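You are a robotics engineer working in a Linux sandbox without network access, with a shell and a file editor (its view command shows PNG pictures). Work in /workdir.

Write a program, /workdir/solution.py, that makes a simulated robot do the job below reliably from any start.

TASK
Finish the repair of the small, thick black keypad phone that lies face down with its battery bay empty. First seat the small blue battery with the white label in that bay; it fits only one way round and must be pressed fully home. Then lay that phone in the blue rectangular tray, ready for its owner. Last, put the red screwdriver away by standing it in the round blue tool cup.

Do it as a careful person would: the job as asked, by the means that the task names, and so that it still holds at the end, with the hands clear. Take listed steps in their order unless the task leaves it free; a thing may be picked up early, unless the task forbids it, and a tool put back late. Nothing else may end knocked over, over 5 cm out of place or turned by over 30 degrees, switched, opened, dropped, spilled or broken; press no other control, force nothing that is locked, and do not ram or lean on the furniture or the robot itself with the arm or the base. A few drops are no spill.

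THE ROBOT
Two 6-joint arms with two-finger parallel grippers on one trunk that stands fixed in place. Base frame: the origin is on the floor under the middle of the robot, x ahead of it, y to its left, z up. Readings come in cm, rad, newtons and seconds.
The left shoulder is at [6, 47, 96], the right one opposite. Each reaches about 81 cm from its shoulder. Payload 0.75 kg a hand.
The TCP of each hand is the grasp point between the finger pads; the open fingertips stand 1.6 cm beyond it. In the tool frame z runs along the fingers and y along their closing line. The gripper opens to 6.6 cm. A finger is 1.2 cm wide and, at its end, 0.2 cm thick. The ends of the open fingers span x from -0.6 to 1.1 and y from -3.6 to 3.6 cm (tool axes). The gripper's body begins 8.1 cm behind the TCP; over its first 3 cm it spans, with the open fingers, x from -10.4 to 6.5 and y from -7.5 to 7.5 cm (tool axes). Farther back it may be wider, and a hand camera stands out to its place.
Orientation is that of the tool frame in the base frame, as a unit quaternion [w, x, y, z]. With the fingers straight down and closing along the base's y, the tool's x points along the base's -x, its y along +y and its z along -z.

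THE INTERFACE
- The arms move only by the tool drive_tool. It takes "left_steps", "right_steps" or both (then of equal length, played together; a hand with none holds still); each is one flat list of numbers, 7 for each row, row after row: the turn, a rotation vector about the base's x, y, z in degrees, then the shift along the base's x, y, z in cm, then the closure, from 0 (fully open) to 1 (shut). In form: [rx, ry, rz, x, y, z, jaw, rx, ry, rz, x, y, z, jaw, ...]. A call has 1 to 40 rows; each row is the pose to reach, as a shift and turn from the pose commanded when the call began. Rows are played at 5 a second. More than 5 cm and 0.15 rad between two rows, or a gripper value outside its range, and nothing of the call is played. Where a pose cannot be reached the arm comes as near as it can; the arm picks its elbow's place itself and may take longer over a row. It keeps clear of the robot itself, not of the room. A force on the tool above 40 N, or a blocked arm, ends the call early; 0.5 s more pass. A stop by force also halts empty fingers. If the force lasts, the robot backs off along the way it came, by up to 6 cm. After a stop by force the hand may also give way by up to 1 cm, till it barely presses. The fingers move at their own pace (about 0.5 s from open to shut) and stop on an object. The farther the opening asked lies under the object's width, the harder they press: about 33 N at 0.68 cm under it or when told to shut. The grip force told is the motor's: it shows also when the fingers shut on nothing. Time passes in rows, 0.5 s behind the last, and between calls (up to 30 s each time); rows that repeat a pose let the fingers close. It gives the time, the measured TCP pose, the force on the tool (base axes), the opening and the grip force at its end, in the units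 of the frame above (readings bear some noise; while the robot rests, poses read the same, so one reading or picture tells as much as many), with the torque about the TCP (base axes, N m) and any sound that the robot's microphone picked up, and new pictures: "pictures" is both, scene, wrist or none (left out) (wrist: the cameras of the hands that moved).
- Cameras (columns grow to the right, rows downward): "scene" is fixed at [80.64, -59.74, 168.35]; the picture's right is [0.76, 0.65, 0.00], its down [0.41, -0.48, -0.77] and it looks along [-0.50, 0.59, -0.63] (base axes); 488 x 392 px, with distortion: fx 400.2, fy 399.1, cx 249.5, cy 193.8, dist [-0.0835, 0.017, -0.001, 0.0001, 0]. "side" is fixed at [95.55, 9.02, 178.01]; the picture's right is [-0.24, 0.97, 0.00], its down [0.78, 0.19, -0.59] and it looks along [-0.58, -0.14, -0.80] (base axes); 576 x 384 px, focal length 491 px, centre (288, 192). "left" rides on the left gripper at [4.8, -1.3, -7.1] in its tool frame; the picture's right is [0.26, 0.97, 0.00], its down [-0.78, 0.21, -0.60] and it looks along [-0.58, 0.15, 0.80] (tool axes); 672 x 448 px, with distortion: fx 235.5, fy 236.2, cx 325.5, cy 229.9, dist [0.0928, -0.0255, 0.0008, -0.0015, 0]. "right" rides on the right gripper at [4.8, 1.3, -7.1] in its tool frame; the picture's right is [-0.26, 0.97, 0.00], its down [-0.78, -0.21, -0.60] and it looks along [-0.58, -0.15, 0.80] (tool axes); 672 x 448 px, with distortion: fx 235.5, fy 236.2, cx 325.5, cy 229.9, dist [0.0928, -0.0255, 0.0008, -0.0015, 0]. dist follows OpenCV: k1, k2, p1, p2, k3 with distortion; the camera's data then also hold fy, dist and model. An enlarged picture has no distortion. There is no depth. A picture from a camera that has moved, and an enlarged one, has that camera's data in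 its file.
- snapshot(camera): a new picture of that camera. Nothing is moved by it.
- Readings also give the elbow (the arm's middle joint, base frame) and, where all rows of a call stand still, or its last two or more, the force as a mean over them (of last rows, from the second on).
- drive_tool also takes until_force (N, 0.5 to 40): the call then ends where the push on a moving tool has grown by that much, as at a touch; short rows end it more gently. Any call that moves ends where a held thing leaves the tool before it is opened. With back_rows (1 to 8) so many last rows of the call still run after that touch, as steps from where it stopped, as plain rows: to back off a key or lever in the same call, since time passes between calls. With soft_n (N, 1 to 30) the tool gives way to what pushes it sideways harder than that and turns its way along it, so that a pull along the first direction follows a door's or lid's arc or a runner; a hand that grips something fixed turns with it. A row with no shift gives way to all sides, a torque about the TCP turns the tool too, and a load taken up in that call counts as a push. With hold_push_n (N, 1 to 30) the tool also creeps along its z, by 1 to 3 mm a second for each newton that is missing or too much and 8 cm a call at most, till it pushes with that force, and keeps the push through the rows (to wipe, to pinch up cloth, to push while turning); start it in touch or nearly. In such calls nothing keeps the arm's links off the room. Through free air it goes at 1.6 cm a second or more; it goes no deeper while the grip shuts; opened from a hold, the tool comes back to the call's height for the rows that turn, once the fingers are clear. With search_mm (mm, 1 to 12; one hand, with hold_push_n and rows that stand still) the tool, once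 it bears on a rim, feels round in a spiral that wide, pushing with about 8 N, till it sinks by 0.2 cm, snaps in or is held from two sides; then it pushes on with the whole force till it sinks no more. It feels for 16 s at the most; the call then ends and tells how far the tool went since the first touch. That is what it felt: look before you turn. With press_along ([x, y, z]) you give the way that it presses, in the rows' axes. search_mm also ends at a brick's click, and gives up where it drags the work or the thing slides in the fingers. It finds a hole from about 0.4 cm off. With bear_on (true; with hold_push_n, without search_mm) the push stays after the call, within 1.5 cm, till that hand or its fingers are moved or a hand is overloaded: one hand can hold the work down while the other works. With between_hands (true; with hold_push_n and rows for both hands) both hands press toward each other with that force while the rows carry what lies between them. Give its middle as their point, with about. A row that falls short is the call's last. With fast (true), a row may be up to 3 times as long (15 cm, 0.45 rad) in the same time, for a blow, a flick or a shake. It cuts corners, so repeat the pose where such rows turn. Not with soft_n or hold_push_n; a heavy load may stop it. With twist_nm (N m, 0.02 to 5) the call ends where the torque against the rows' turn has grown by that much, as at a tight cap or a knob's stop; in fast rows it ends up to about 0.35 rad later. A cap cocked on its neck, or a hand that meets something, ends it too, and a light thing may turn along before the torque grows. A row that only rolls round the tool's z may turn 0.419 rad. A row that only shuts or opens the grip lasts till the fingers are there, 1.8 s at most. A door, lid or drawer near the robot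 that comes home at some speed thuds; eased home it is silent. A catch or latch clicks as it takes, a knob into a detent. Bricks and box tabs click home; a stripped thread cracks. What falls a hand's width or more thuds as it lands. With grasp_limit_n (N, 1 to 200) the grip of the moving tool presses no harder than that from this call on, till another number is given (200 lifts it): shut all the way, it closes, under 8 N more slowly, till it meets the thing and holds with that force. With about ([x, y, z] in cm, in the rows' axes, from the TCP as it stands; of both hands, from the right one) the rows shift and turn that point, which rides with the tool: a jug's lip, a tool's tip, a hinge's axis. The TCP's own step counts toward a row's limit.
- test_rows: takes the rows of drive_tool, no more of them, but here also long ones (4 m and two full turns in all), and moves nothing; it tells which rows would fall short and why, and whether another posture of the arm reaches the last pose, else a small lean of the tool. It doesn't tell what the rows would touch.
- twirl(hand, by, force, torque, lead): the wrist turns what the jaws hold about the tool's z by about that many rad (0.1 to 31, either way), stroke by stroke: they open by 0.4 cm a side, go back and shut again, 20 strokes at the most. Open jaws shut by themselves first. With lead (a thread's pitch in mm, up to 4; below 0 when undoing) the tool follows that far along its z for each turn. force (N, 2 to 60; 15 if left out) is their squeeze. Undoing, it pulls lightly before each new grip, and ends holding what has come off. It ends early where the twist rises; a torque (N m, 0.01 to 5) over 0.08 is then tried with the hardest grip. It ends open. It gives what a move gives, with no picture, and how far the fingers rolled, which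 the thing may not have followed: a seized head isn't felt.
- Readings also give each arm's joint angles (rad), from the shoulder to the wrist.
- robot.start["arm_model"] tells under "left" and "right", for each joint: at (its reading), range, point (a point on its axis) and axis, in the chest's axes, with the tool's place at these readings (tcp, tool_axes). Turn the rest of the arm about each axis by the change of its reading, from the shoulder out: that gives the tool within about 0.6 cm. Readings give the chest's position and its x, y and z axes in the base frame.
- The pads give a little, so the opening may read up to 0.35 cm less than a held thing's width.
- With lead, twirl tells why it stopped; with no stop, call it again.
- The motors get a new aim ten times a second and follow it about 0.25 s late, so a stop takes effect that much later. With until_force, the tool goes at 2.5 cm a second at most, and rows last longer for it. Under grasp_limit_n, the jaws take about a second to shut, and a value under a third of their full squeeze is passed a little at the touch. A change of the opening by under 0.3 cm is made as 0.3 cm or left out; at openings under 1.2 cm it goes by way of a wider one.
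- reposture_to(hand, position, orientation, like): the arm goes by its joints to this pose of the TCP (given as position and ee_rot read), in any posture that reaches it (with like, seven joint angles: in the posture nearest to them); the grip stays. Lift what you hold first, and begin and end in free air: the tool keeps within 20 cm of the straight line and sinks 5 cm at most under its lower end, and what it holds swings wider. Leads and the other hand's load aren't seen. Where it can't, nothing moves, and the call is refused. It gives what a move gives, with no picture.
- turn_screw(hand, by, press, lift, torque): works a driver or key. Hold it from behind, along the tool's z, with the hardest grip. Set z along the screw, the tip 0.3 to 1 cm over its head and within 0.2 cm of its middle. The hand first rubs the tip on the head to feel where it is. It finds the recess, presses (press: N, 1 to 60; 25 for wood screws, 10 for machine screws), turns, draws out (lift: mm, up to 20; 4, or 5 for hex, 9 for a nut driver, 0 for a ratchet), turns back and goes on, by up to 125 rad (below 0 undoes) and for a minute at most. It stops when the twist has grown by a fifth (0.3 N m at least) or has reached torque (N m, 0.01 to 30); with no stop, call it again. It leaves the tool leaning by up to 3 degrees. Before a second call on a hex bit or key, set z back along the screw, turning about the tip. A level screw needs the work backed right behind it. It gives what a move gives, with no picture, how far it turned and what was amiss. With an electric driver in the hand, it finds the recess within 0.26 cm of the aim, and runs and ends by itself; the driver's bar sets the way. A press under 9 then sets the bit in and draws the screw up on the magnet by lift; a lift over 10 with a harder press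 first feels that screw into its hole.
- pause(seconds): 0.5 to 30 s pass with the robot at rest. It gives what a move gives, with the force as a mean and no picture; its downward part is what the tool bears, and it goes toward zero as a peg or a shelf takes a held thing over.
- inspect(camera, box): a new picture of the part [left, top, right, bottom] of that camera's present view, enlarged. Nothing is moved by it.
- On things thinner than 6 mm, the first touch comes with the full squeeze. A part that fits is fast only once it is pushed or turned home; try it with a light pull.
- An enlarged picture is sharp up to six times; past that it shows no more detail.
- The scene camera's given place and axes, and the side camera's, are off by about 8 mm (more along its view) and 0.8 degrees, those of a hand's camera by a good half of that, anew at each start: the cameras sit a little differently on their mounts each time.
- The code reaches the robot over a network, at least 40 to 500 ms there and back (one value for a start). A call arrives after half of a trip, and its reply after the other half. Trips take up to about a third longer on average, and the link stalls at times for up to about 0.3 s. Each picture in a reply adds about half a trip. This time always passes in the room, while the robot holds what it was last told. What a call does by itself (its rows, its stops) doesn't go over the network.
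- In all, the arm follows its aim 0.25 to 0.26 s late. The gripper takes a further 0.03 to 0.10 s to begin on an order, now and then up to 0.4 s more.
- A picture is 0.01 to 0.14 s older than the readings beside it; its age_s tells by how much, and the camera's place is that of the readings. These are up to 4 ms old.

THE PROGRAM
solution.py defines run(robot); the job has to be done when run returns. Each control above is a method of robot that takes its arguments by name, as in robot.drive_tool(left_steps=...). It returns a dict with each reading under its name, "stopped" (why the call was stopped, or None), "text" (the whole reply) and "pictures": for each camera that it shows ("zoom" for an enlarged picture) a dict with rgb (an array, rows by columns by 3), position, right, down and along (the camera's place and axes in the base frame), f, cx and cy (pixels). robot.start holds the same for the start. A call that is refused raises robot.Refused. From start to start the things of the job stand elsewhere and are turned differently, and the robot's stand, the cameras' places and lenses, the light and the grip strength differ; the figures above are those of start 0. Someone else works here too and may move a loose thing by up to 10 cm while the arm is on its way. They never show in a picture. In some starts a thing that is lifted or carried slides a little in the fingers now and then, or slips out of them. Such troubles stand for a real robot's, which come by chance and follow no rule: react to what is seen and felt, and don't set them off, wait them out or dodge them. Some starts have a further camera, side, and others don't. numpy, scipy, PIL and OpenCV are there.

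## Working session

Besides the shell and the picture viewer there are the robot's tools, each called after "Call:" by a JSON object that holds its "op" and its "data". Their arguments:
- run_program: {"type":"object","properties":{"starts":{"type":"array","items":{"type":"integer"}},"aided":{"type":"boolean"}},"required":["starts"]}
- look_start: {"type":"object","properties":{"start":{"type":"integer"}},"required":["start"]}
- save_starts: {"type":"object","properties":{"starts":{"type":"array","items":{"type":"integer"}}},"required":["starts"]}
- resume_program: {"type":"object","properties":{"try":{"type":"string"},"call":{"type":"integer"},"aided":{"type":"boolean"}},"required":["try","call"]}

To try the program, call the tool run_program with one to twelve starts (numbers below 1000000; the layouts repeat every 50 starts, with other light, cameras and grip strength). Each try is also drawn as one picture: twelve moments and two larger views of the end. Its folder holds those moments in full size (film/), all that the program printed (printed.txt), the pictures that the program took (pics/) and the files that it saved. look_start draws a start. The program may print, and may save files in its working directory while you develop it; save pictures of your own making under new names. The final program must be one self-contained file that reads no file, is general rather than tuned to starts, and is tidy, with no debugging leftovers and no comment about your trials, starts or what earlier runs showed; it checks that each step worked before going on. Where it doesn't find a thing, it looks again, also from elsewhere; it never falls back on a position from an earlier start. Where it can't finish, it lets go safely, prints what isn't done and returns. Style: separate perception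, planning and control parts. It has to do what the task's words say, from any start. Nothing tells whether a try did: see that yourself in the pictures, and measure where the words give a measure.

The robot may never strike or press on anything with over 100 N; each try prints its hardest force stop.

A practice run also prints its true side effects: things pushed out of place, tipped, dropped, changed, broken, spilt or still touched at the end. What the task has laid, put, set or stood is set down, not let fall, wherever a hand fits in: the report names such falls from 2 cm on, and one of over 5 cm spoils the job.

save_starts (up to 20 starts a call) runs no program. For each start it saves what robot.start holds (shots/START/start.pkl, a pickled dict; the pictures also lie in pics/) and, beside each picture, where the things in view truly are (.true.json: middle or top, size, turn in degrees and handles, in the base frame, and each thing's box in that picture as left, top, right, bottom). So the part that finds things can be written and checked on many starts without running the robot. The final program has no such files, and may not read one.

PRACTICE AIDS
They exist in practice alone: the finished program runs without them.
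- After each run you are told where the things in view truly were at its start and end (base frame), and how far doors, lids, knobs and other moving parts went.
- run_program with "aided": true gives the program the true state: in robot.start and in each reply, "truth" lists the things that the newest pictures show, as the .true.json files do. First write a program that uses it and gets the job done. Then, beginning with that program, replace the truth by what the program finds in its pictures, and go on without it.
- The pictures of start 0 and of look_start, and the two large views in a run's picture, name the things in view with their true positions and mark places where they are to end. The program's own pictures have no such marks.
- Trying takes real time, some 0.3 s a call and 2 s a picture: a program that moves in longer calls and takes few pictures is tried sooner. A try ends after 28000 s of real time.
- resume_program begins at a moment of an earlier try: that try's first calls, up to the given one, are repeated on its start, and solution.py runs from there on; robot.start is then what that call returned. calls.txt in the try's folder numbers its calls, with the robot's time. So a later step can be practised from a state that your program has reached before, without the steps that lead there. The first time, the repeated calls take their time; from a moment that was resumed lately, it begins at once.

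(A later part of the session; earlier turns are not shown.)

Call:
{"op": "run_program", "data": {"starts": [1048,1049,1050,1051,1052,1053,1054,1055,1056,1057,1058,1059]}}

```text
start 1048: the program ran to its end; ended at 329 s after 186 calls; force stops 0; side effects: none; picture: runs/057_start1048/film.png
truly, at the start (base frame, cm): keypad phone middle [35.2, -10.5, 90.7], turned 89.0 degrees; blue parts tray middle [35.7, 27.0, 91.7], turned 158.0 degrees; red screwdriver middle [48.2, 6.1, 90.5], turned -172.0 degrees; blue tool cup middle [59.0, 7.6, 94.3], turned 2.0 degrees; swivel cap middle [47.4, 11.8, 90.6], turned to -0.0 degrees (shut 0.0, open 360.0); blue battery middle [44.0, -18.0, 90.3], turned -90.0 degrees; old screen middle [61.1, -36.5, 90.1], turned -91.0 degrees; white glue tube middle [62.0, -36.1, 91.4], turned -78.0 degrees; torch box lid middle [67.6, -46.6, 95.3], turned to -0.0 degrees (shut 0.0, open 105.0); silver middle frame middle [54.6, 31.2, 90.3], turned -2.0 degrees; head torch middle [67.5, -46.8, 92.3], turned -84.0 degrees; plum 6.5 inch screen guard middle [60.0, -26.4, 90.0], turned -77.0 degrees; clear torch box middle [67.6, -46.7, 92.3], turned -84.0 degrees
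truly, at the end (base frame, cm): keypad phone middle [35.8, 26.9, 91.1], turned -22.0 degrees; blue parts tray middle [35.7, 27.0, 91.7], turned 158.0 degrees; red screwdriver middle [61.2, 6.8, 95.9], turned 79.0 degrees; blue tool cup middle [59.0, 7.6, 94.3], turned 2.0 degrees; blue battery middle [35.2, 25.5, 91.5], turned -22.0 degrees; silver middle frame middle [54.6, 31.2, 90.3], turned -2.0 degrees; old screen middle [61.1, -36.5, 90.1], turned -91.0 degrees; white glue tube middle [62.0, -36.1, 91.4], turned -78.0 degrees; plum 6.5 inch screen guard middle [60.0, -26.4, 90.0], turned -77.0 degrees
truly, parts that move: swivel cap turns from 0 (shut) to 360 (open) degrees: -0 at the start, -0 to -0 on the way, -0 at the end; torch box lid turns from 0 (shut) to 105 (open) degrees: -0 at the start, -0 to -0 on the way, -0 at the end; power button slides from 0 (shut) to 1 (open) mm: -0 at the start, -0 to -0 on the way, -0 at the end; swivel cap turns from 0 (shut) to 360 (open) degrees: -0 at the start, -0 to -0 on the way, -0 at the end; swivel cap turns from 0 (shut) to 360 (open) degrees: 0 at the start, 0 to 0 on the way, 0 at the end; left board screw turns from 0 (shut) to 1080 (open) degrees: 0 at the start, 0 to 0 on the way, 0 at the end; right board screw turns from 0 (shut) to 1080 (open) degrees: 0 at the start, 0 to 0 on the way, 0 at the end; tweezers leg turns from 0 (shut) to 3 (open) degrees: 3 at the start, 3 to 3 on the way, 3 at the end
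Done: the battery is home, the phone lies in the tray and the screwdriver stands in the cup.

start 1049: the program ran to its end; ended at 415 s after 223 calls; force stops 0; side effects: none; picture: runs/057_start1049/film.png
truly, at the start (base frame, cm): keypad phone middle [41.6, -11.5, 90.7], turned 110.0 degrees; blue parts tray middle [41.5, 22.0, 91.7], turned 123.0 degrees; red screwdriver middle [36.9, -1.8, 90.5], turned -87.0 degrees; blue tool cup middle [53.8, 1.3, 94.3], turned -7.0 degrees; swivel cap middle [31.1, -2.1, 90.6], turned to -0.0 degrees (shut 0.0, open 360.0); blue battery middle [44.0, -28.0, 90.3], turned -90.0 degrees; silver middle frame middle [54.6, 21.2, 90.3], turned -2.0 degrees; phone battery middle [59.2, -17.1, 90.7], turned -36.0 degrees; opened phone middle [59.9, -16.1, 90.8], turned -36.0 degrees
truly, at the end (base frame, cm): keypad phone middle [41.4, 22.1, 91.1], turned 124.0 degrees; blue parts tray middle [41.5, 22.0, 91.7], turned 123.0 degrees; red screwdriver middle [55.8, 2.0, 95.8], turned 115.0 degrees; blue tool cup middle [53.8, 1.3, 94.3], turned -7.0 degrees; blue battery middle [42.7, 22.9, 91.5], turned 124.0 degrees; silver middle frame middle [54.6, 21.2, 90.3], turned -2.0 degrees; plum 6.5 inch screen guard middle [60.0, -36.4, 90.0], turned -77.0 degrees; old screen middle [61.0, -46.5, 90.1], turned -91.0 degrees; white glue tube middle [62.0, -46.2, 91.4], turned -78.0 degrees
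truly, parts that move: swivel cap turns from 0 (shut) to 360 (open) degrees: -0 at the start, -0 to -0 on the way, -0 at the end; swivel cap turns from 0 (shut) to 360 (open) degrees: -0 at the start, -0 to -0 on the way, -0 at the end; swivel cap turns from 0 (shut) to 360 (open) degrees: 0 at the start, 0 to 0 on the way, 0 at the end; tweezers leg turns from 0 (shut) to 3 (open) degrees: 3 at the start, 3 to 3 on the way, 3 at the end; power button slides from 0 (shut) to 1 (open) mm: -0 at the start, -0 to -0 on the way, -0 at the end; swivel cap turns from 0 (shut) to 360 (open) degrees: 0.8 at the start, 0.8 to 0.8 on the way, 0.8 at the end; swivel cap turns from 0 (shut) to 360 (open) degrees: 0.8 at the start, 0.8 to 0.8 on the way, 0.8 at the end; swivel cap turns from 0 (shut) to 360 (open) degrees: 0.8 at the start, 0.8 to 0.8 on the way, 0.8 at the end
Done: the battery is home, the phone lies in the tray and the screwdriver stands in the cup.

start 1050: the program ran to its end; ended at 275 s after 171 calls; force stops 0; side effects: none; picture: runs/057_start1050/film.png
truly, at the start (base frame, cm): keypad phone middle [35.6, -0.6, 90.7], turned -27.0 degrees; blue parts tray middle [42.2, 27.0, 91.7], turned -168.0 degrees; red screwdriver middle [50.7, 13.3, 90.5], turned -97.0 degrees; blue tool cup middle [63.6, 13.1, 94.3], turned 93.0 degrees; swivel cap middle [44.9, 14.0, 90.6], turned to -0.0 degrees (shut 0.0, open 360.0); silver middle frame middle [54.6, 36.2, 90.3], turned -2.0 degrees; torch box lid middle [67.6, -41.6, 95.3], turned to -0.0 degrees (shut 0.0, open 105.0); old screen middle [61.1, -31.5, 90.1], turned -91.0 degrees; white glue tube middle [62.0, -31.1, 91.4], turned -78.0 degrees; head torch middle [67.5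, -41.8, 92.3], turned -84.0 degrees; blue battery middle [44.0, -13.0, 90.3], turned -90.0 degrees
truly, at the end (base frame, cm): keypad phone middle [42.2, 27.1, 91.1], turned 12.0 degrees; blue parts tray middle [42.2, 27.0, 91.7], turned -168.0 degrees; red screwdriver middle [64.6, 11.1, 95.8], turned 60.0 degrees; blue tool cup middle [63.6, 13.1, 94.3], turned 93.0 degrees; blue battery middle [42.5, 25.5, 91.5], turned 12.0 degrees; silver middle frame middle [54.6, 36.2, 90.3], turned -2.0 degrees; old screen middle [61.1, -31.5, 90.1], turned -91.0 degrees; white glue tube middle [62.0, -31.1, 91.4], turned -78.0 degrees
truly, parts that move: swivel cap turns from 0 (shut) to 360 (open) degrees: -0 at the start, -0 to -0 on the way, -0 at the end; torch box lid turns from 0 (shut) to 105 (open) degrees: -0 at the start, -0 to -0 on the way, -0 at the end; power button slides from 0 (shut) to 1 (open) mm: -0 at the start, -0 to -0 on the way, -0 at the end; left board screw turns from 0 (shut) to 1080 (open) degrees: 0 at the start, 0 to 0 on the way, 0 at the end; right board screw turns from 0 (shut) to 1080 (open) degrees: 0 at the start, 0 to 0 on the way, 0 at the end; swivel cap turns from 0 (shut) to 360 (open) degrees: -0 at the start, -0 to -0 on the way, -0 at the end; swivel cap turns from 0 (shut) to 360 (open) degrees: 0 at the start, 0 to 0 on the way, 0 at the end; tweezers leg turns from 0 (shut) to 3 (open) degrees: 3 at the start, 3 to 3 on the way, 3 at the end
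Done: the battery is home, the phone lies in the tray and the screwdriver stands in the cup.

start 1051: the program ran to its end; ended at 314 s after 183 calls; force stops 0; side effects: none; picture: runs/057_start1051/film.png
truly, at the start (base frame, cm): keypad phone middle [42.2, -19.6, 90.7], turned 91.0 degrees; blue parts tray middle [42.1, 5.9, 91.7], turned -30.0 degrees; red screwdriver middle [43.9, -9.8, 90.5], turned 73.0 degrees; blue tool cup middle [66.1, -7.5, 94.3], turned -90.0 degrees; blue battery middle [49.0, -33.0, 90.3], turned -90.0 degrees; phone battery middle [64.2, -22.1, 90.7], turned -36.0 degrees; opened phone middle [64.9, -21.1, 90.8], turned -36.0 degrees; red work mat top [66.3, -32.3, 90.3], turned -90.0 degrees
truly, at the end (base frame, cm): keypad phone middle [42.1, 6.1, 91.1], turned -31.0 degrees; blue parts tray middle [42.0, 5.9, 91.7], turned -31.0 degrees; red screwdriver middle [64.9, -9.6, 95.9], turned 145.0 degrees; blue tool cup middle [66.1, -7.5, 94.3], turned -90.0 degrees; blue battery middle [41.3, 4.8, 91.5], turned -31.0 degrees
truly, parts that move: swivel cap turns from 0 (shut) to 360 (open) degrees: -0 at the start, -0 to -0 on the way, 0 at the end; tweezers leg turns from 0 (shut) to 3 (open) degrees: 3 at the start, 3 to 3 on the way, 3 at the end; swivel cap turns from 0 (shut) to 360 (open) degrees: -0 at the start, -0 to -0 on the way, -0 at the end; swivel cap turns from 0 (shut) to 360 (open) degrees: 0 at the start, 0 to 0 on the way, 0 at the end; swivel cap turns from 0 (shut) to 360 (open) degrees: -0 at the start, -0.6 to -0 on the way, -0.6 at the end; power button slides from 0 (shut) to 1 (open) mm: -0 at the start, -0 to -0 on the way, -0 at the end; swivel cap turns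 from 0 (shut) to 360 (open) degrees: -0.7 at the start, -0.7 to -0.7 on the way, -0.7 at the end; swivel cap turns from 0 (shut) to 360 (open) degrees: -0.8 at the start, -0.8 to -0.8 on the way, -0.8 at the end
Done: the battery is home, the phone lies in the tray and the screwdriver stands in the cup.

start 1052: the program ran to its end; ended at 368 s after 224 calls; force stops 0; side effects: none; picture: runs/057_start1052/film.png
truly, at the start (base frame, cm): keypad phone middle [36.6, -8.8, 90.7], turned -88.0 degrees; blue parts tray middle [33.0, 19.2, 91.7], turned -167.0 degrees; red screwdriver middle [40.7, 4.7, 90.5], turned 36.0 degrees; blue tool cup middle [54.2, 10.3, 94.3], turned 50.0 degrees; swivel cap middle [44.1, 0.1, 90.6], turned to -0.0 degrees (shut 0.0, open 360.0); blue battery middle [44.0, -23.0, 90.3], turned -90.0 degrees; silver middle frame middle [54.6, 26.2, 90.3], turned -2.0 degrees; phone battery middle [59.2, -12.1, 90.7], turned -36.0 degrees; opened phone middle [59.9, -11.1, 90.8], turned -36.0 degrees; red work mat top [61.3, -22.3, 90.3], turned -90.0 degrees
truly, at the end (base frame, cm): keypad phone middle [32.9, 19.1, 91.1], turned 13.0 degrees; blue parts tray middle [33.0, 19.2, 91.7], turned -167.0 degrees; red screwdriver middle [53.4, 8.5, 95.7], turned 156.0 degrees; blue tool cup middle [54.2, 10.3, 94.3], turned 50.0 degrees; blue battery middle [33.3, 17.6, 91.5], turned 14.0 degrees; silver middle frame middle [54.6, 26.2, 90.3], turned -2.0 degrees; old screen middle [61.0, -41.5, 90.1], turned -91.0 degrees; plum 6.5 inch screen guard middle [60.0, -31.4, 90.0], turned -77.0 degrees; white glue tube middle [62.0, -41.2, 91.4], turned -78.0 degrees
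truly, parts that move: swivel cap turns from 0 (shut) to 360 (open) degrees: -0 at the start, -0 to -0 on the way, -0 at the end; power button slides from 0 (shut) to 1 (open) mm: -0 at the start, -0 to -0 on the way, -0 at the end; swivel cap turns from 0 (shut) to 360 (open) degrees: -0 at the start, -0 to -0 on the way, -0 at the end; swivel cap turns from 0 (shut) to 360 (open) degrees: 0 at the start, 0 to 0 on the way, 0 at the end; tweezers leg turns from 0 (shut) to 3 (open) degrees: 3 at the start, 3 to 3 on the way, 3 at the end; left board screw turns from 0 (shut) to 1080 (open) degrees: 0 at the start, 0 to 0 on the way, 0 at the end; swivel cap turns from 0 (shut) to 360 (open) degrees: 0.1 at the start, 0.1 to 0.1 on the way, 0.1 at the end; swivel cap turns from 0 (shut) to 360 (open) degrees: 0.1 at the start, 0.1 to 0.1 on the way, 0.1 at the end
Done: the battery is home, the phone lies in the tray and the screwdriver stands in the cup.

start 1053: the program ran to its end; ended at 264 s after 159 calls; force stops 0; side effects: none; picture: runs/057_start1053/film.png
truly, at the start (base frame, cm): keypad phone middle [35.3, -1.0, 90.7], turned 8.0 degrees; blue parts tray middle [34.9, 29.6, 91.7], turned -36.0 degrees; red screwdriver middle [32.3, 8.8, 90.5], turned -93.0 degrees; blue tool cup middle [54.1, 18.9, 94.3], turned -80.0 degrees; swivel cap middle [26.5, 9.0, 90.6], turned to -0.0 degrees (shut 0.0, open 360.0); silver middle frame middle [54.6, 36.2, 90.3], turned -2.0 degrees; torch box lid middle [67.6, -41.6, 95.3], turned to -0.0 degrees (shut 0.0, open 105.0); old screen middle [61.1, -31.5, 90.1], turned -91.0 degrees; white glue tube middle [62.0, -31.1, 91.4], turned -78.0 degrees; head torch middle [67.5, -41.8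, 92.3], turned -84.0 degrees; blue battery middle [44.0, -13.0, 90.3], turned -90.0 degrees
truly, at the end (base frame, cm): keypad phone middle [34.9, 29.7, 91.1], turned -36.0 degrees; blue parts tray middle [34.9, 29.6, 91.7], turned -36.0 degrees; red screwdriver middle [54.6, 16.7, 95.8], turned 24.0 degrees; blue tool cup middle [54.1, 18.9, 94.3], turned -79.0 degrees; blue battery middle [34.0, 28.5, 91.5], turned -36.0 degrees; silver middle frame middle [54.6, 36.2, 90.3], turned -2.0 degrees; swivel cap middle [54.8, 15.0, 101.3], turned to 0.5 degrees (shut 0.0, open 360.0); old screen middle [61.1, -31.5, 90.1], turned -91.0 degrees; white glue tube middle [62.0, -31.1, 91.4], turned -78.0 degrees
truly, parts that move: swivel cap turns from 0 (shut) to 360 (open) degrees: -0 at the start, -0 to 0.5 on the way, 0.5 at the end; torch box lid turns from 0 (shut) to 105 (open) degrees: -0 at the start, -0 to -0 on the way, -0 at the end; power button slides from 0 (shut) to 1 (open) mm: -0 at the start, -0 to -0 on the way, -0 at the end; swivel cap turns from 0 (shut) to 360 (open) degrees: -0 at the start, -0 to 0.4 on the way, 0.4 at the end; swivel cap turns from 0 (shut) to 360 (open) degrees: 0 at the start, 0 to 0 on the way, 0 at the end; tweezers leg turns from 0 (shut) to 3 (open) degrees: 3 at the start, 3 to 3 on the way, 3 at the end; left board screw turns from 0 (shut) to 1080 (open) degrees: 0 at the start, 0 to 0 on the way, 0 at the end; swivel cap turns from 0 (shut) to 360 (open) degrees: 0.5 at the start, 0.5 to 0.5 on the way, 0.5 at the end
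Done: the battery is home, the phone lies in the tray and the screwdriver stands in the cup.

start 1054: the program ran to its end; ended at 461 s after 255 calls; force stops 0; side effects: none; picture: runs/057_start1054/film.png
truly, at the start (base frame, cm): keypad phone middle [30.7, -8.0, 90.7], turned -39.0 degrees; blue parts tray middle [32.2, 16.8, 91.7], turned 83.0 degrees; red screwdriver middle [49.1, 7.2, 90.5], turned 122.0 degrees; blue tool cup middle [61.1, 7.5, 94.3], turned -90.0 degrees; blue battery middle [44.0, -18.0, 90.3], turned -90.0 degrees; swivel cap middle [54.0, 10.3, 90.6], turned to -0.0 degrees (shut 0.0, open 360.0); phone battery middle [59.2, -7.1, 90.7], turned -36.0 degrees; opened phone middle [59.9, -6.1, 90.8], turned -36.0 degrees; red work mat top [61.3, -17.3, 90.3], turned -90.0 degrees; silver middle frame middle [54.6, 31.2, 90.3], turned -2.0 degrees; plum 6.5 inch screen guard middle [60.0, -26.4, 90.0], turned -77.0 degrees
truly, at the end (base frame, cm): keypad phone middle [32.2, 16.7, 91.1], turned -97.0 degrees; blue parts tray middle [32.2, 16.8, 91.7], turned 83.0 degrees; red screwdriver middle [63.2, 7.0, 95.8], turned 47.0 degrees; blue tool cup middle [61.1, 7.5, 94.3], turned -90.0 degrees; blue battery middle [30.6, 16.9, 91.5], turned -98.0 degrees; silver middle frame middle [54.6, 31.2, 90.3], turned -2.0 degrees; old screen middle [61.1, -36.5, 90.1], turned -91.0 degrees; white glue tube middle [62.0, -36.1, 91.4], turned -78.0 degrees; plum 6.5 inch screen guard middle [60.0, -26.4, 90.0], turned -77.0 degrees
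truly, parts that move: swivel cap turns from 0 (shut) to 360 (open) degrees: -0 at the start, -0 to -0 on the way, -0 at the end; power button slides from 0 (shut) to 1 (open) mm: -0 at the start, -0 to -0 on the way, -0 at the end; swivel cap turns from 0 (shut) to 360 (open) degrees: -0 at the start, -0 to -0 on the way, -0 at the end; swivel cap turns from 0 (shut) to 360 (open) degrees: 0 at the start, 0 to 0 on the way, 0 at the end; left board screw turns from 0 (shut) to 1080 (open) degrees: 0 at the start, 0 to 0 on the way, 0 at the end; right board screw turns from 0 (shut) to 1080 (open) degrees: 0 at the start, 0 to 0 on the way, 0 at the end; SIM tray slides from 0 (shut) to 22 (open) mm: 0 at the start, 0 to 0 on the way, 0 at the end; tweezers leg turns from 0 (shut) to 3 (open) degrees: 3 at the start, 3 to 3 on the way, 3 at the end
Done: the battery is home, the phone lies in the tray and the screwdriver stands in the cup.

start 1055: the program ran to its end; ended at 245 s after 142 calls; force stops 0; side effects: none; picture: runs/057_start1055/film.png
truly, at the start (base frame, cm): keypad phone middle [32.6, -3.9, 90.7], turned -38.0 degrees; blue parts tray middle [36.9, 24.8, 91.7], turned -129.0 degrees; red screwdriver middle [47.0, 7.0, 90.5], turned -168.0 degrees; blue tool cup middle [64.3, 8.4, 94.3], turned -86.0 degrees; swivel cap middle [45.8, 12.6, 90.6], turned to -0.0 degrees (shut 0.0, open 360.0); blue battery middle [44.0, -18.0, 90.3], turned -90.0 degrees; old screen middle [61.1, -36.5, 90.1], turned -91.0 degrees; white glue tube middle [62.0, -36.1, 91.4], turned -78.0 degrees; torch box lid middle [67.6, -46.6, 95.3], turned to -0.0 degrees (shut 0.0, open 105.0); head torch middle [67.5, -46.8, 92.3], turned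 -84.0 degrees; silver middle frame middle [54.6, 31.2, 90.3], turned -2.0 degrees; plum 6.5 inch screen guard middle [60.0, -26.4, 90.0], turned -77.0 degrees; clear torch box middle [67.6, -46.7, 92.3], turned -84.0 degrees
truly, at the end (base frame, cm): keypad phone middle [36.9, 24.7, 91.1], turned -129.0 degrees; blue parts tray middle [36.9, 24.8, 91.7], turned -129.0 degrees; red screwdriver middle [61.9, 8.2, 95.9], turned 94.0 degrees; blue tool cup middle [64.3, 8.4, 94.3], turned -86.0 degrees; blue battery middle [35.7, 25.7, 91.5], turned -128.0 degrees; silver middle frame middle [54.6, 31.2, 90.3], turned -2.0 degrees; old screen middle [61.1, -36.5, 90.1], turned -91.0 degrees; white glue tube middle [62.0, -36.1, 91.4], turned -78.0 degrees; plum 6.5 inch screen guard middle [60.0, -26.4, 90.0], turned -77.0 degrees
truly, parts that move: swivel cap turns from 0 (shut) to 360 (open) degrees: -0 at the start, -0 to -0 on the way, -0 at the end; torch box lid turns from 0 (shut) to 105 (open) degrees: -0 at the start, -0 to -0 on the way, -0 at the end; left board screw turns from 0 (shut) to 1080 (open) degrees: 0 at the start, 0 to 0 on the way, 0 at the end; SIM tray slides from 0 (shut) to 22 (open) mm: 0 at the start, 0 to 0 on the way, 0 at the end; swivel cap turns from 0 (shut) to 360 (open) degrees: -0 at the start, -0 to 0.1 on the way, 0.1 at the end; swivel cap turns from 0 (shut) to 360 (open) degrees: 0 at the start, 0 to 0 on the way, 0 at the end; tweezers leg turns from 0 (shut) to 3 (open) degrees: 3 at the start, 3 to 3 on the way, 3 at the end; power button slides from 0 (shut) to 1 (open) mm: -0 at the start, -0 to -0 on the way, -0 at the end
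Done: the battery is home, the phone lies in the tray and the screwdriver stands in the cup.

start 1056: the program ran to its end; ended at 267 s after 172 calls; force stops 0; side effects: none; picture: runs/057_start1056/film.png
truly, at the start (base frame, cm): keypad phone middle [48.4, 3.0, 90.7], turned 2.0 degrees; blue parts tray middle [37.8, 19.6, 91.7], turned 157.0 degrees; red screwdriver middle [37.3, 7.8, 90.5], turned 110.0 degrees; blue tool cup middle [66.1, 12.5, 94.3], turned -90.0 degrees; swivel cap middle [42.7, 9.8, 90.6], turned to -0.0 degrees (shut 0.0, open 360.0); silver middle frame middle [59.6, 36.2, 90.3], turned -2.0 degrees
truly, at the end (base frame, cm): keypad phone middle [38.1, 19.8, 91.1], turned -22.0 degrees; blue parts tray middle [37.9, 19.9, 91.7], turned 157.0 degrees; red screwdriver middle [68.1, 12.0, 95.8], turned 71.0 degrees; blue tool cup middle [66.1, 12.5, 94.3], turned -90.0 degrees; blue battery middle [37.5, 18.4, 91.5], turned -22.0 degrees; silver middle frame middle [59.6, 36.2, 90.3], turned -2.0 degrees
truly, parts that move: swivel cap turns from 0 (shut) to 360 (open) degrees: -0 at the start, -0 to -0 on the way, -0 at the end; swivel cap turns from 0 (shut) to 360 (open) degrees: -0 at the start, -0 to -0 on the way, -0 at the end; swivel cap turns from 0 (shut) to 360 (open) degrees: 0 at the start, 0 to 0 on the way, 0 at the end; tweezers leg turns from 0 (shut) to 3 (open) degrees: 3 at the start, 3 to 3 on the way, 3 at the end; SIM tray slides from 0 (shut) to 22 (open) mm: 0 at the start, 0 to 0 on the way, 0 at the end; left board screw turns from 0 (shut) to 1080 (open) degrees: 0 at the start, 0 to 0 on the way, 0 at the end; power button slides from 0 (shut) to 1 (open) mm: -0 at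 the start, -0 to -0 on the way, -0 at the end; swivel cap turns from 0 (shut) to 360 (open) degrees: 1 at the start, 1 to 1 on the way, 1 at the end
Done: the battery is home, the phone lies in the tray and the screwdriver stands in the cup.

start 1057: the program ran to its end; ended at 227 s after 142 calls; force stops 0; side effects: none; picture: runs/057_start1057/film.png
truly, at the start (base frame, cm): keypad phone middle [37.0, -6.8, 90.7], turned -124.0 degrees; blue parts tray middle [31.9, 16.0, 91.7], turned 64.0 degrees; red screwdriver middle [45.8, 7.6, 90.5], turned -164.0 degrees; blue tool cup middle [53.8, 12.2, 94.3], turned 17.0 degrees; swivel cap middle [44.2, 13.1, 90.6], turned to -0.0 degrees (shut 0.0, open 360.0); blue battery middle [44.0, -18.0, 90.3], turned -90.0 degrees; phone battery middle [59.2, -7.1, 90.7], turned -36.0 degrees; opened phone middle [59.9, -6.1, 90.8], turned -36.0 degrees; red work mat top [61.3, -17.3, 90.3], turned -90.0 degrees; silver middle frame middle [54.6, 31.2, 90.3], turned -2.0 degrees
truly, at the end (base frame, cm): keypad phone middle [31.8, 15.7, 91.1], turned -116.0 degrees; blue parts tray middle [31.8, 15.9, 91.7], turned 65.0 degrees; red screwdriver middle [55.9, 11.7, 95.8], turned 75.0 degrees; blue tool cup middle [53.8, 12.2, 94.3], turned 17.0 degrees; blue battery middle [30.4, 16.4, 91.5], turned -116.0 degrees; silver middle frame middle [54.6, 31.2, 90.3], turned -2.0 degrees; old screen middle [61.1, -36.5, 90.1], turned -91.0 degrees; white glue tube middle [62.0, -36.1, 91.4], turned -78.0 degrees; plum 6.5 inch screen guard middle [60.0, -26.4, 90.0], turned -77.0 degrees
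truly, parts that move: swivel cap turns from 0 (shut) to 360 (open) degrees: -0 at the start, -0 to -0 on the way, -0 at the end; power button slides from 0 (shut) to 1 (open) mm: -0 at the start, -0 to -0 on the way, -0 at the end; swivel cap turns from 0 (shut) to 360 (open) degrees: -0 at the start, -0 to -0 on the way, -0 at the end; swivel cap turns from 0 (shut) to 360 (open) degrees: 0 at the start, 0 to 0 on the way, 0 at the end; tweezers leg turns from 0 (shut) to 3 (open) degrees: 3 at the start, 3 to 3 on the way, 3 at the end; swivel cap turns from 0 (shut) to 360 (open) degrees: -0.2 at the start, -0.2 to -0.2 on the way, -0.2 at the end; swivel cap turns from 0 (shut) to 360 (open) degrees: -0.1 at the start, -0.1 to -0.1 on the way, -0.1 at the end; swivel cap turns from 0 (shut) to 360 (open) degrees: 0.3 at the start, 0.3 to 0.3 on the way, 0.3 at the end
Done: the battery is home, the phone lies in the tray and the screwdriver stands in the cup.

start 1058: the program ran to its end; ended at 233 s after 147 calls; force stops 0; side effects: none; picture: runs/057_start1058/film.png
truly, at the start (base frame, cm): keypad phone middle [34.3, -3.2, 90.7], turned -123.0 degrees; blue parts tray middle [36.2, 23.6, 91.7], turned -30.0 degrees; red screwdriver middle [50.3, 7.6, 90.5], turned -101.0 degrees; blue tool cup middle [61.1, 7.5, 94.3], turned -90.0 degrees; swivel cap middle [44.7, 8.7, 90.6], turned to -0.0 degrees (shut 0.0, open 360.0); blue battery middle [44.0, -18.0, 90.3], turned -90.0 degrees; old screen middle [61.1, -36.5, 90.1], turned -91.0 degrees; white glue tube middle [62.0, -36.1, 91.4], turned -78.0 degrees; torch box lid middle [67.6, -46.6, 95.3], turned to -0.0 degrees (shut 0.0, open 105.0); silver middle frame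 middle [54.6, 31.2, 90.3], turned -2.0 degrees; head torch middle [67.5, -46.8, 92.3], turned -84.0 degrees; plum 6.5 inch screen guard middle [60.0, -26.4, 90.0], turned -77.0 degrees; clear torch box middle [67.6, -46.7, 92.3], turned -84.0 degrees
truly, at the end (base frame, cm): keypad phone middle [36.1, 23.6, 91.1], turned -31.0 degrees; blue parts tray middle [36.2, 23.6, 91.7], turned -30.0 degrees; red screwdriver middle [62.0, 5.4, 95.8], turned 32.0 degrees; blue tool cup middle [61.1, 7.5, 94.3], turned -90.0 degrees; blue battery middle [35.3, 22.2, 91.5], turned -31.0 degrees; silver middle frame middle [54.6, 31.2, 90.3], turned -2.0 degrees; old screen middle [61.1, -36.5, 90.1], turned -91.0 degrees; white glue tube middle [62.0, -36.1, 91.4], turned -78.0 degrees; plum 6.5 inch screen guard middle [60.0, -26.4, 90.0], turned -77.0 degrees
truly, parts that move: swivel cap turns from 0 (shut) to 360 (open) degrees: -0 at the start, -0 to -0 on the way, -0 at the end; torch box lid turns from 0 (shut) to 105 (open) degrees: -0 at the start, -0 to -0 on the way, -0 at the end; power button slides from 0 (shut) to 1 (open) mm: -0 at the start, -0 to -0 on the way, -0 at the end; right board screw turns from 0 (shut) to 1080 (open) degrees: 0 at the start, 0 to 0 on the way, 0 at the end; left board screw turns from 0 (shut) to 1080 (open) degrees: 0 at the start, 0 to 0 on the way, 0 at the end; swivel cap turns from 0 (shut) to 360 (open) degrees: -0 at the start, -0 to -0 on the way, -0 at the end; swivel cap turns from 0 (shut) to 360 (open) degrees: 0 at the start, 0 to 0 on the way, 0 at the end; tweezers leg turns from 0 (shut) to 3 (open) degrees: 3 at the start, 3 to 3 on the way, 3 at the end
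Done: the battery is home, the phone lies in the tray and the screwdriver stands in the cup.

start 1059: the program ran to its end; ended at 574 s after 337 calls; force stops 0; side effects: none; picture: runs/057_start1059/film.png
truly, at the start (base frame, cm): keypad phone middle [41.2, -3.2, 90.7], turned -15.0 degrees; blue parts tray middle [39.4, 24.7, 91.7], turned -164.0 degrees; red screwdriver middle [49.3, 9.8, 90.5], turned 3.0 degrees; blue tool cup middle [58.0, 14.6, 94.3], turned 45.0 degrees; swivel cap middle [49.6, 4.0, 90.6], turned to -0.0 degrees (shut 0.0, open 360.0); silver middle frame middle [59.6, 31.2, 90.3], turned -2.0 degrees; blue battery middle [49.0, -18.0, 90.3], turned -90.0 degrees
truly, at the end (base frame, cm): keypad phone middle [39.4, 24.7, 91.1], turned 15.0 degrees; blue parts tray middle [39.4, 24.7, 91.7], turned -164.0 degrees; red screwdriver middle [58.5, 12.5, 95.8], turned 4.0 degrees; blue tool cup middle [58.0, 14.6, 94.3], turned 45.0 degrees; blue battery middle [39.8, 23.2, 91.5], turned 13.0 degrees; silver middle frame middle [59.6, 31.2, 90.3], turned -2.0 degrees
truly, parts that move: swivel cap turns from 0 (shut) to 360 (open) degrees: -0 at the start, -0 to -0 on the way, -0 at the end; power button slides from 0 (shut) to 1 (open) mm: -0 at the start, -0 to -0 on the way, -0 at the end; swivel cap turns from 0 (shut) to 360 (open) degrees: -0 at the start, -0 to -0 on the way, -0 at the end; swivel cap turns from 0 (shut) to 360 (open) degrees: 0 at the start, 0 to 0 on the way, 0 at the end; tweezers leg turns from 0 (shut) to 3 (open) degrees: 3 at the start, 3 to 3 on the way, 3 at the end; left board screw turns from 0 (shut) to 1080 (open) degrees: 0 at the start, 0 to 0 on the way,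 0 at the end; right board screw turns from 0 (shut) to 1080 (open) degrees: 0 at the start, 0 to 0 on the way, 0 at the end; SIM tray slides from 0 (shut) to 22 (open) mm: 0 at the start, 0 to 0 on the way, 0 at the end
Done: the battery is home, the phone lies in the tray and the screwdriver stands in the cup.
```

```bash
cd /workdir; for d in runs/057*; do echo $d $(grep -c HEARD $d/log.txt); grep ">>> setback\|FORCE\|STOPPED" $d/log.txt | cut -c1-130; done
```

```text
runs/057_start1048 1
 86  142.2 FORCE right [9.3, 12.4, 14.5]
146  246.2 >>> setback: the screwdriver has moved
runs/057_start1049 1
105  180.2 FORCE right [3.2, 3.6, 15.3]
runs/057_start1050 1
 35   52.3 STOPPED stopped in row 5 (right hand): the held thing left the tool; the commanded pose is now the measured one
 35   52.3 >>> setback: the battery slipped out of the fingers
 89  115.9 FORCE right [5.7, 10.5, 12.7]
runs/057_start1051 1
 54   73.7 FORCE right [6.5, 5.5, 14.5]
 82  109.9 >>> setback: no grip brings the phone with its battery there
135  226.0 >>> setback: the screwdriver has moved
runs/057_start1052 1
 92  125.5 FORCE right [7.3, 11.2, 13.4]
146  217.9 >>> setback: the screwdriver has moved
runs/057_start1053 1
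 62   88.3 FORCE right [11.1, 15.3, 14.0]
runs/057_start1054 1
 86  149.0 FORCE right [7.1, 9.8, 15.0]
113  198.5 STOPPED stopped in row 6 (left hand): the held thing left the tool; the commanded pose is now the measured one
113  198.5 >>> setback: the phone with its battery slipped out of the fingers
139  233.9 STOPPED stopped in row 23 (left hand): the held thing left the tool; the commanded pose is now the measured one
139  233.9 >>> setback: the phone with its battery slipped out of the fingers
runs/057_start1055 1
 55   85.8 FORCE right [7.4, 10.5, 13.3]
runs/057_start1056 1
 24   32.0 >>> setback: the phone has moved
 76  116.2 FORCE right [10.0, 12.4, 12.6]
runs/057_start1057 1
 54   76.0 FORCE right [9.0, 10.2, 15.2]
runs/057_start1058 1
 63   86.3 FORCE right [8.7, 16.0, 14.1]
runs/057_start1059 1
 57   90.1 STOPPED stopped in row 29 (right hand): the held thing left the tool; the commanded pose is now the measured one
 57   90.1 >>> setback: the battery slipped out of the fingers
 88  140.0 STOPPED stopped in row 6 (left hand): the held thing left the tool; the commanded pose is now the measured one
 88  140.0 >>> setback: the phone slipped out of the fingers
208  345.2 STOPPED stopped in row 4 (right hand): the held thing left the tool; the commanded pose is now the measured one
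208  345.2 >>> setback: the battery slipped out of the fingers
227  370.6 FORCE right [11.0, 13.7, 14.1]
```

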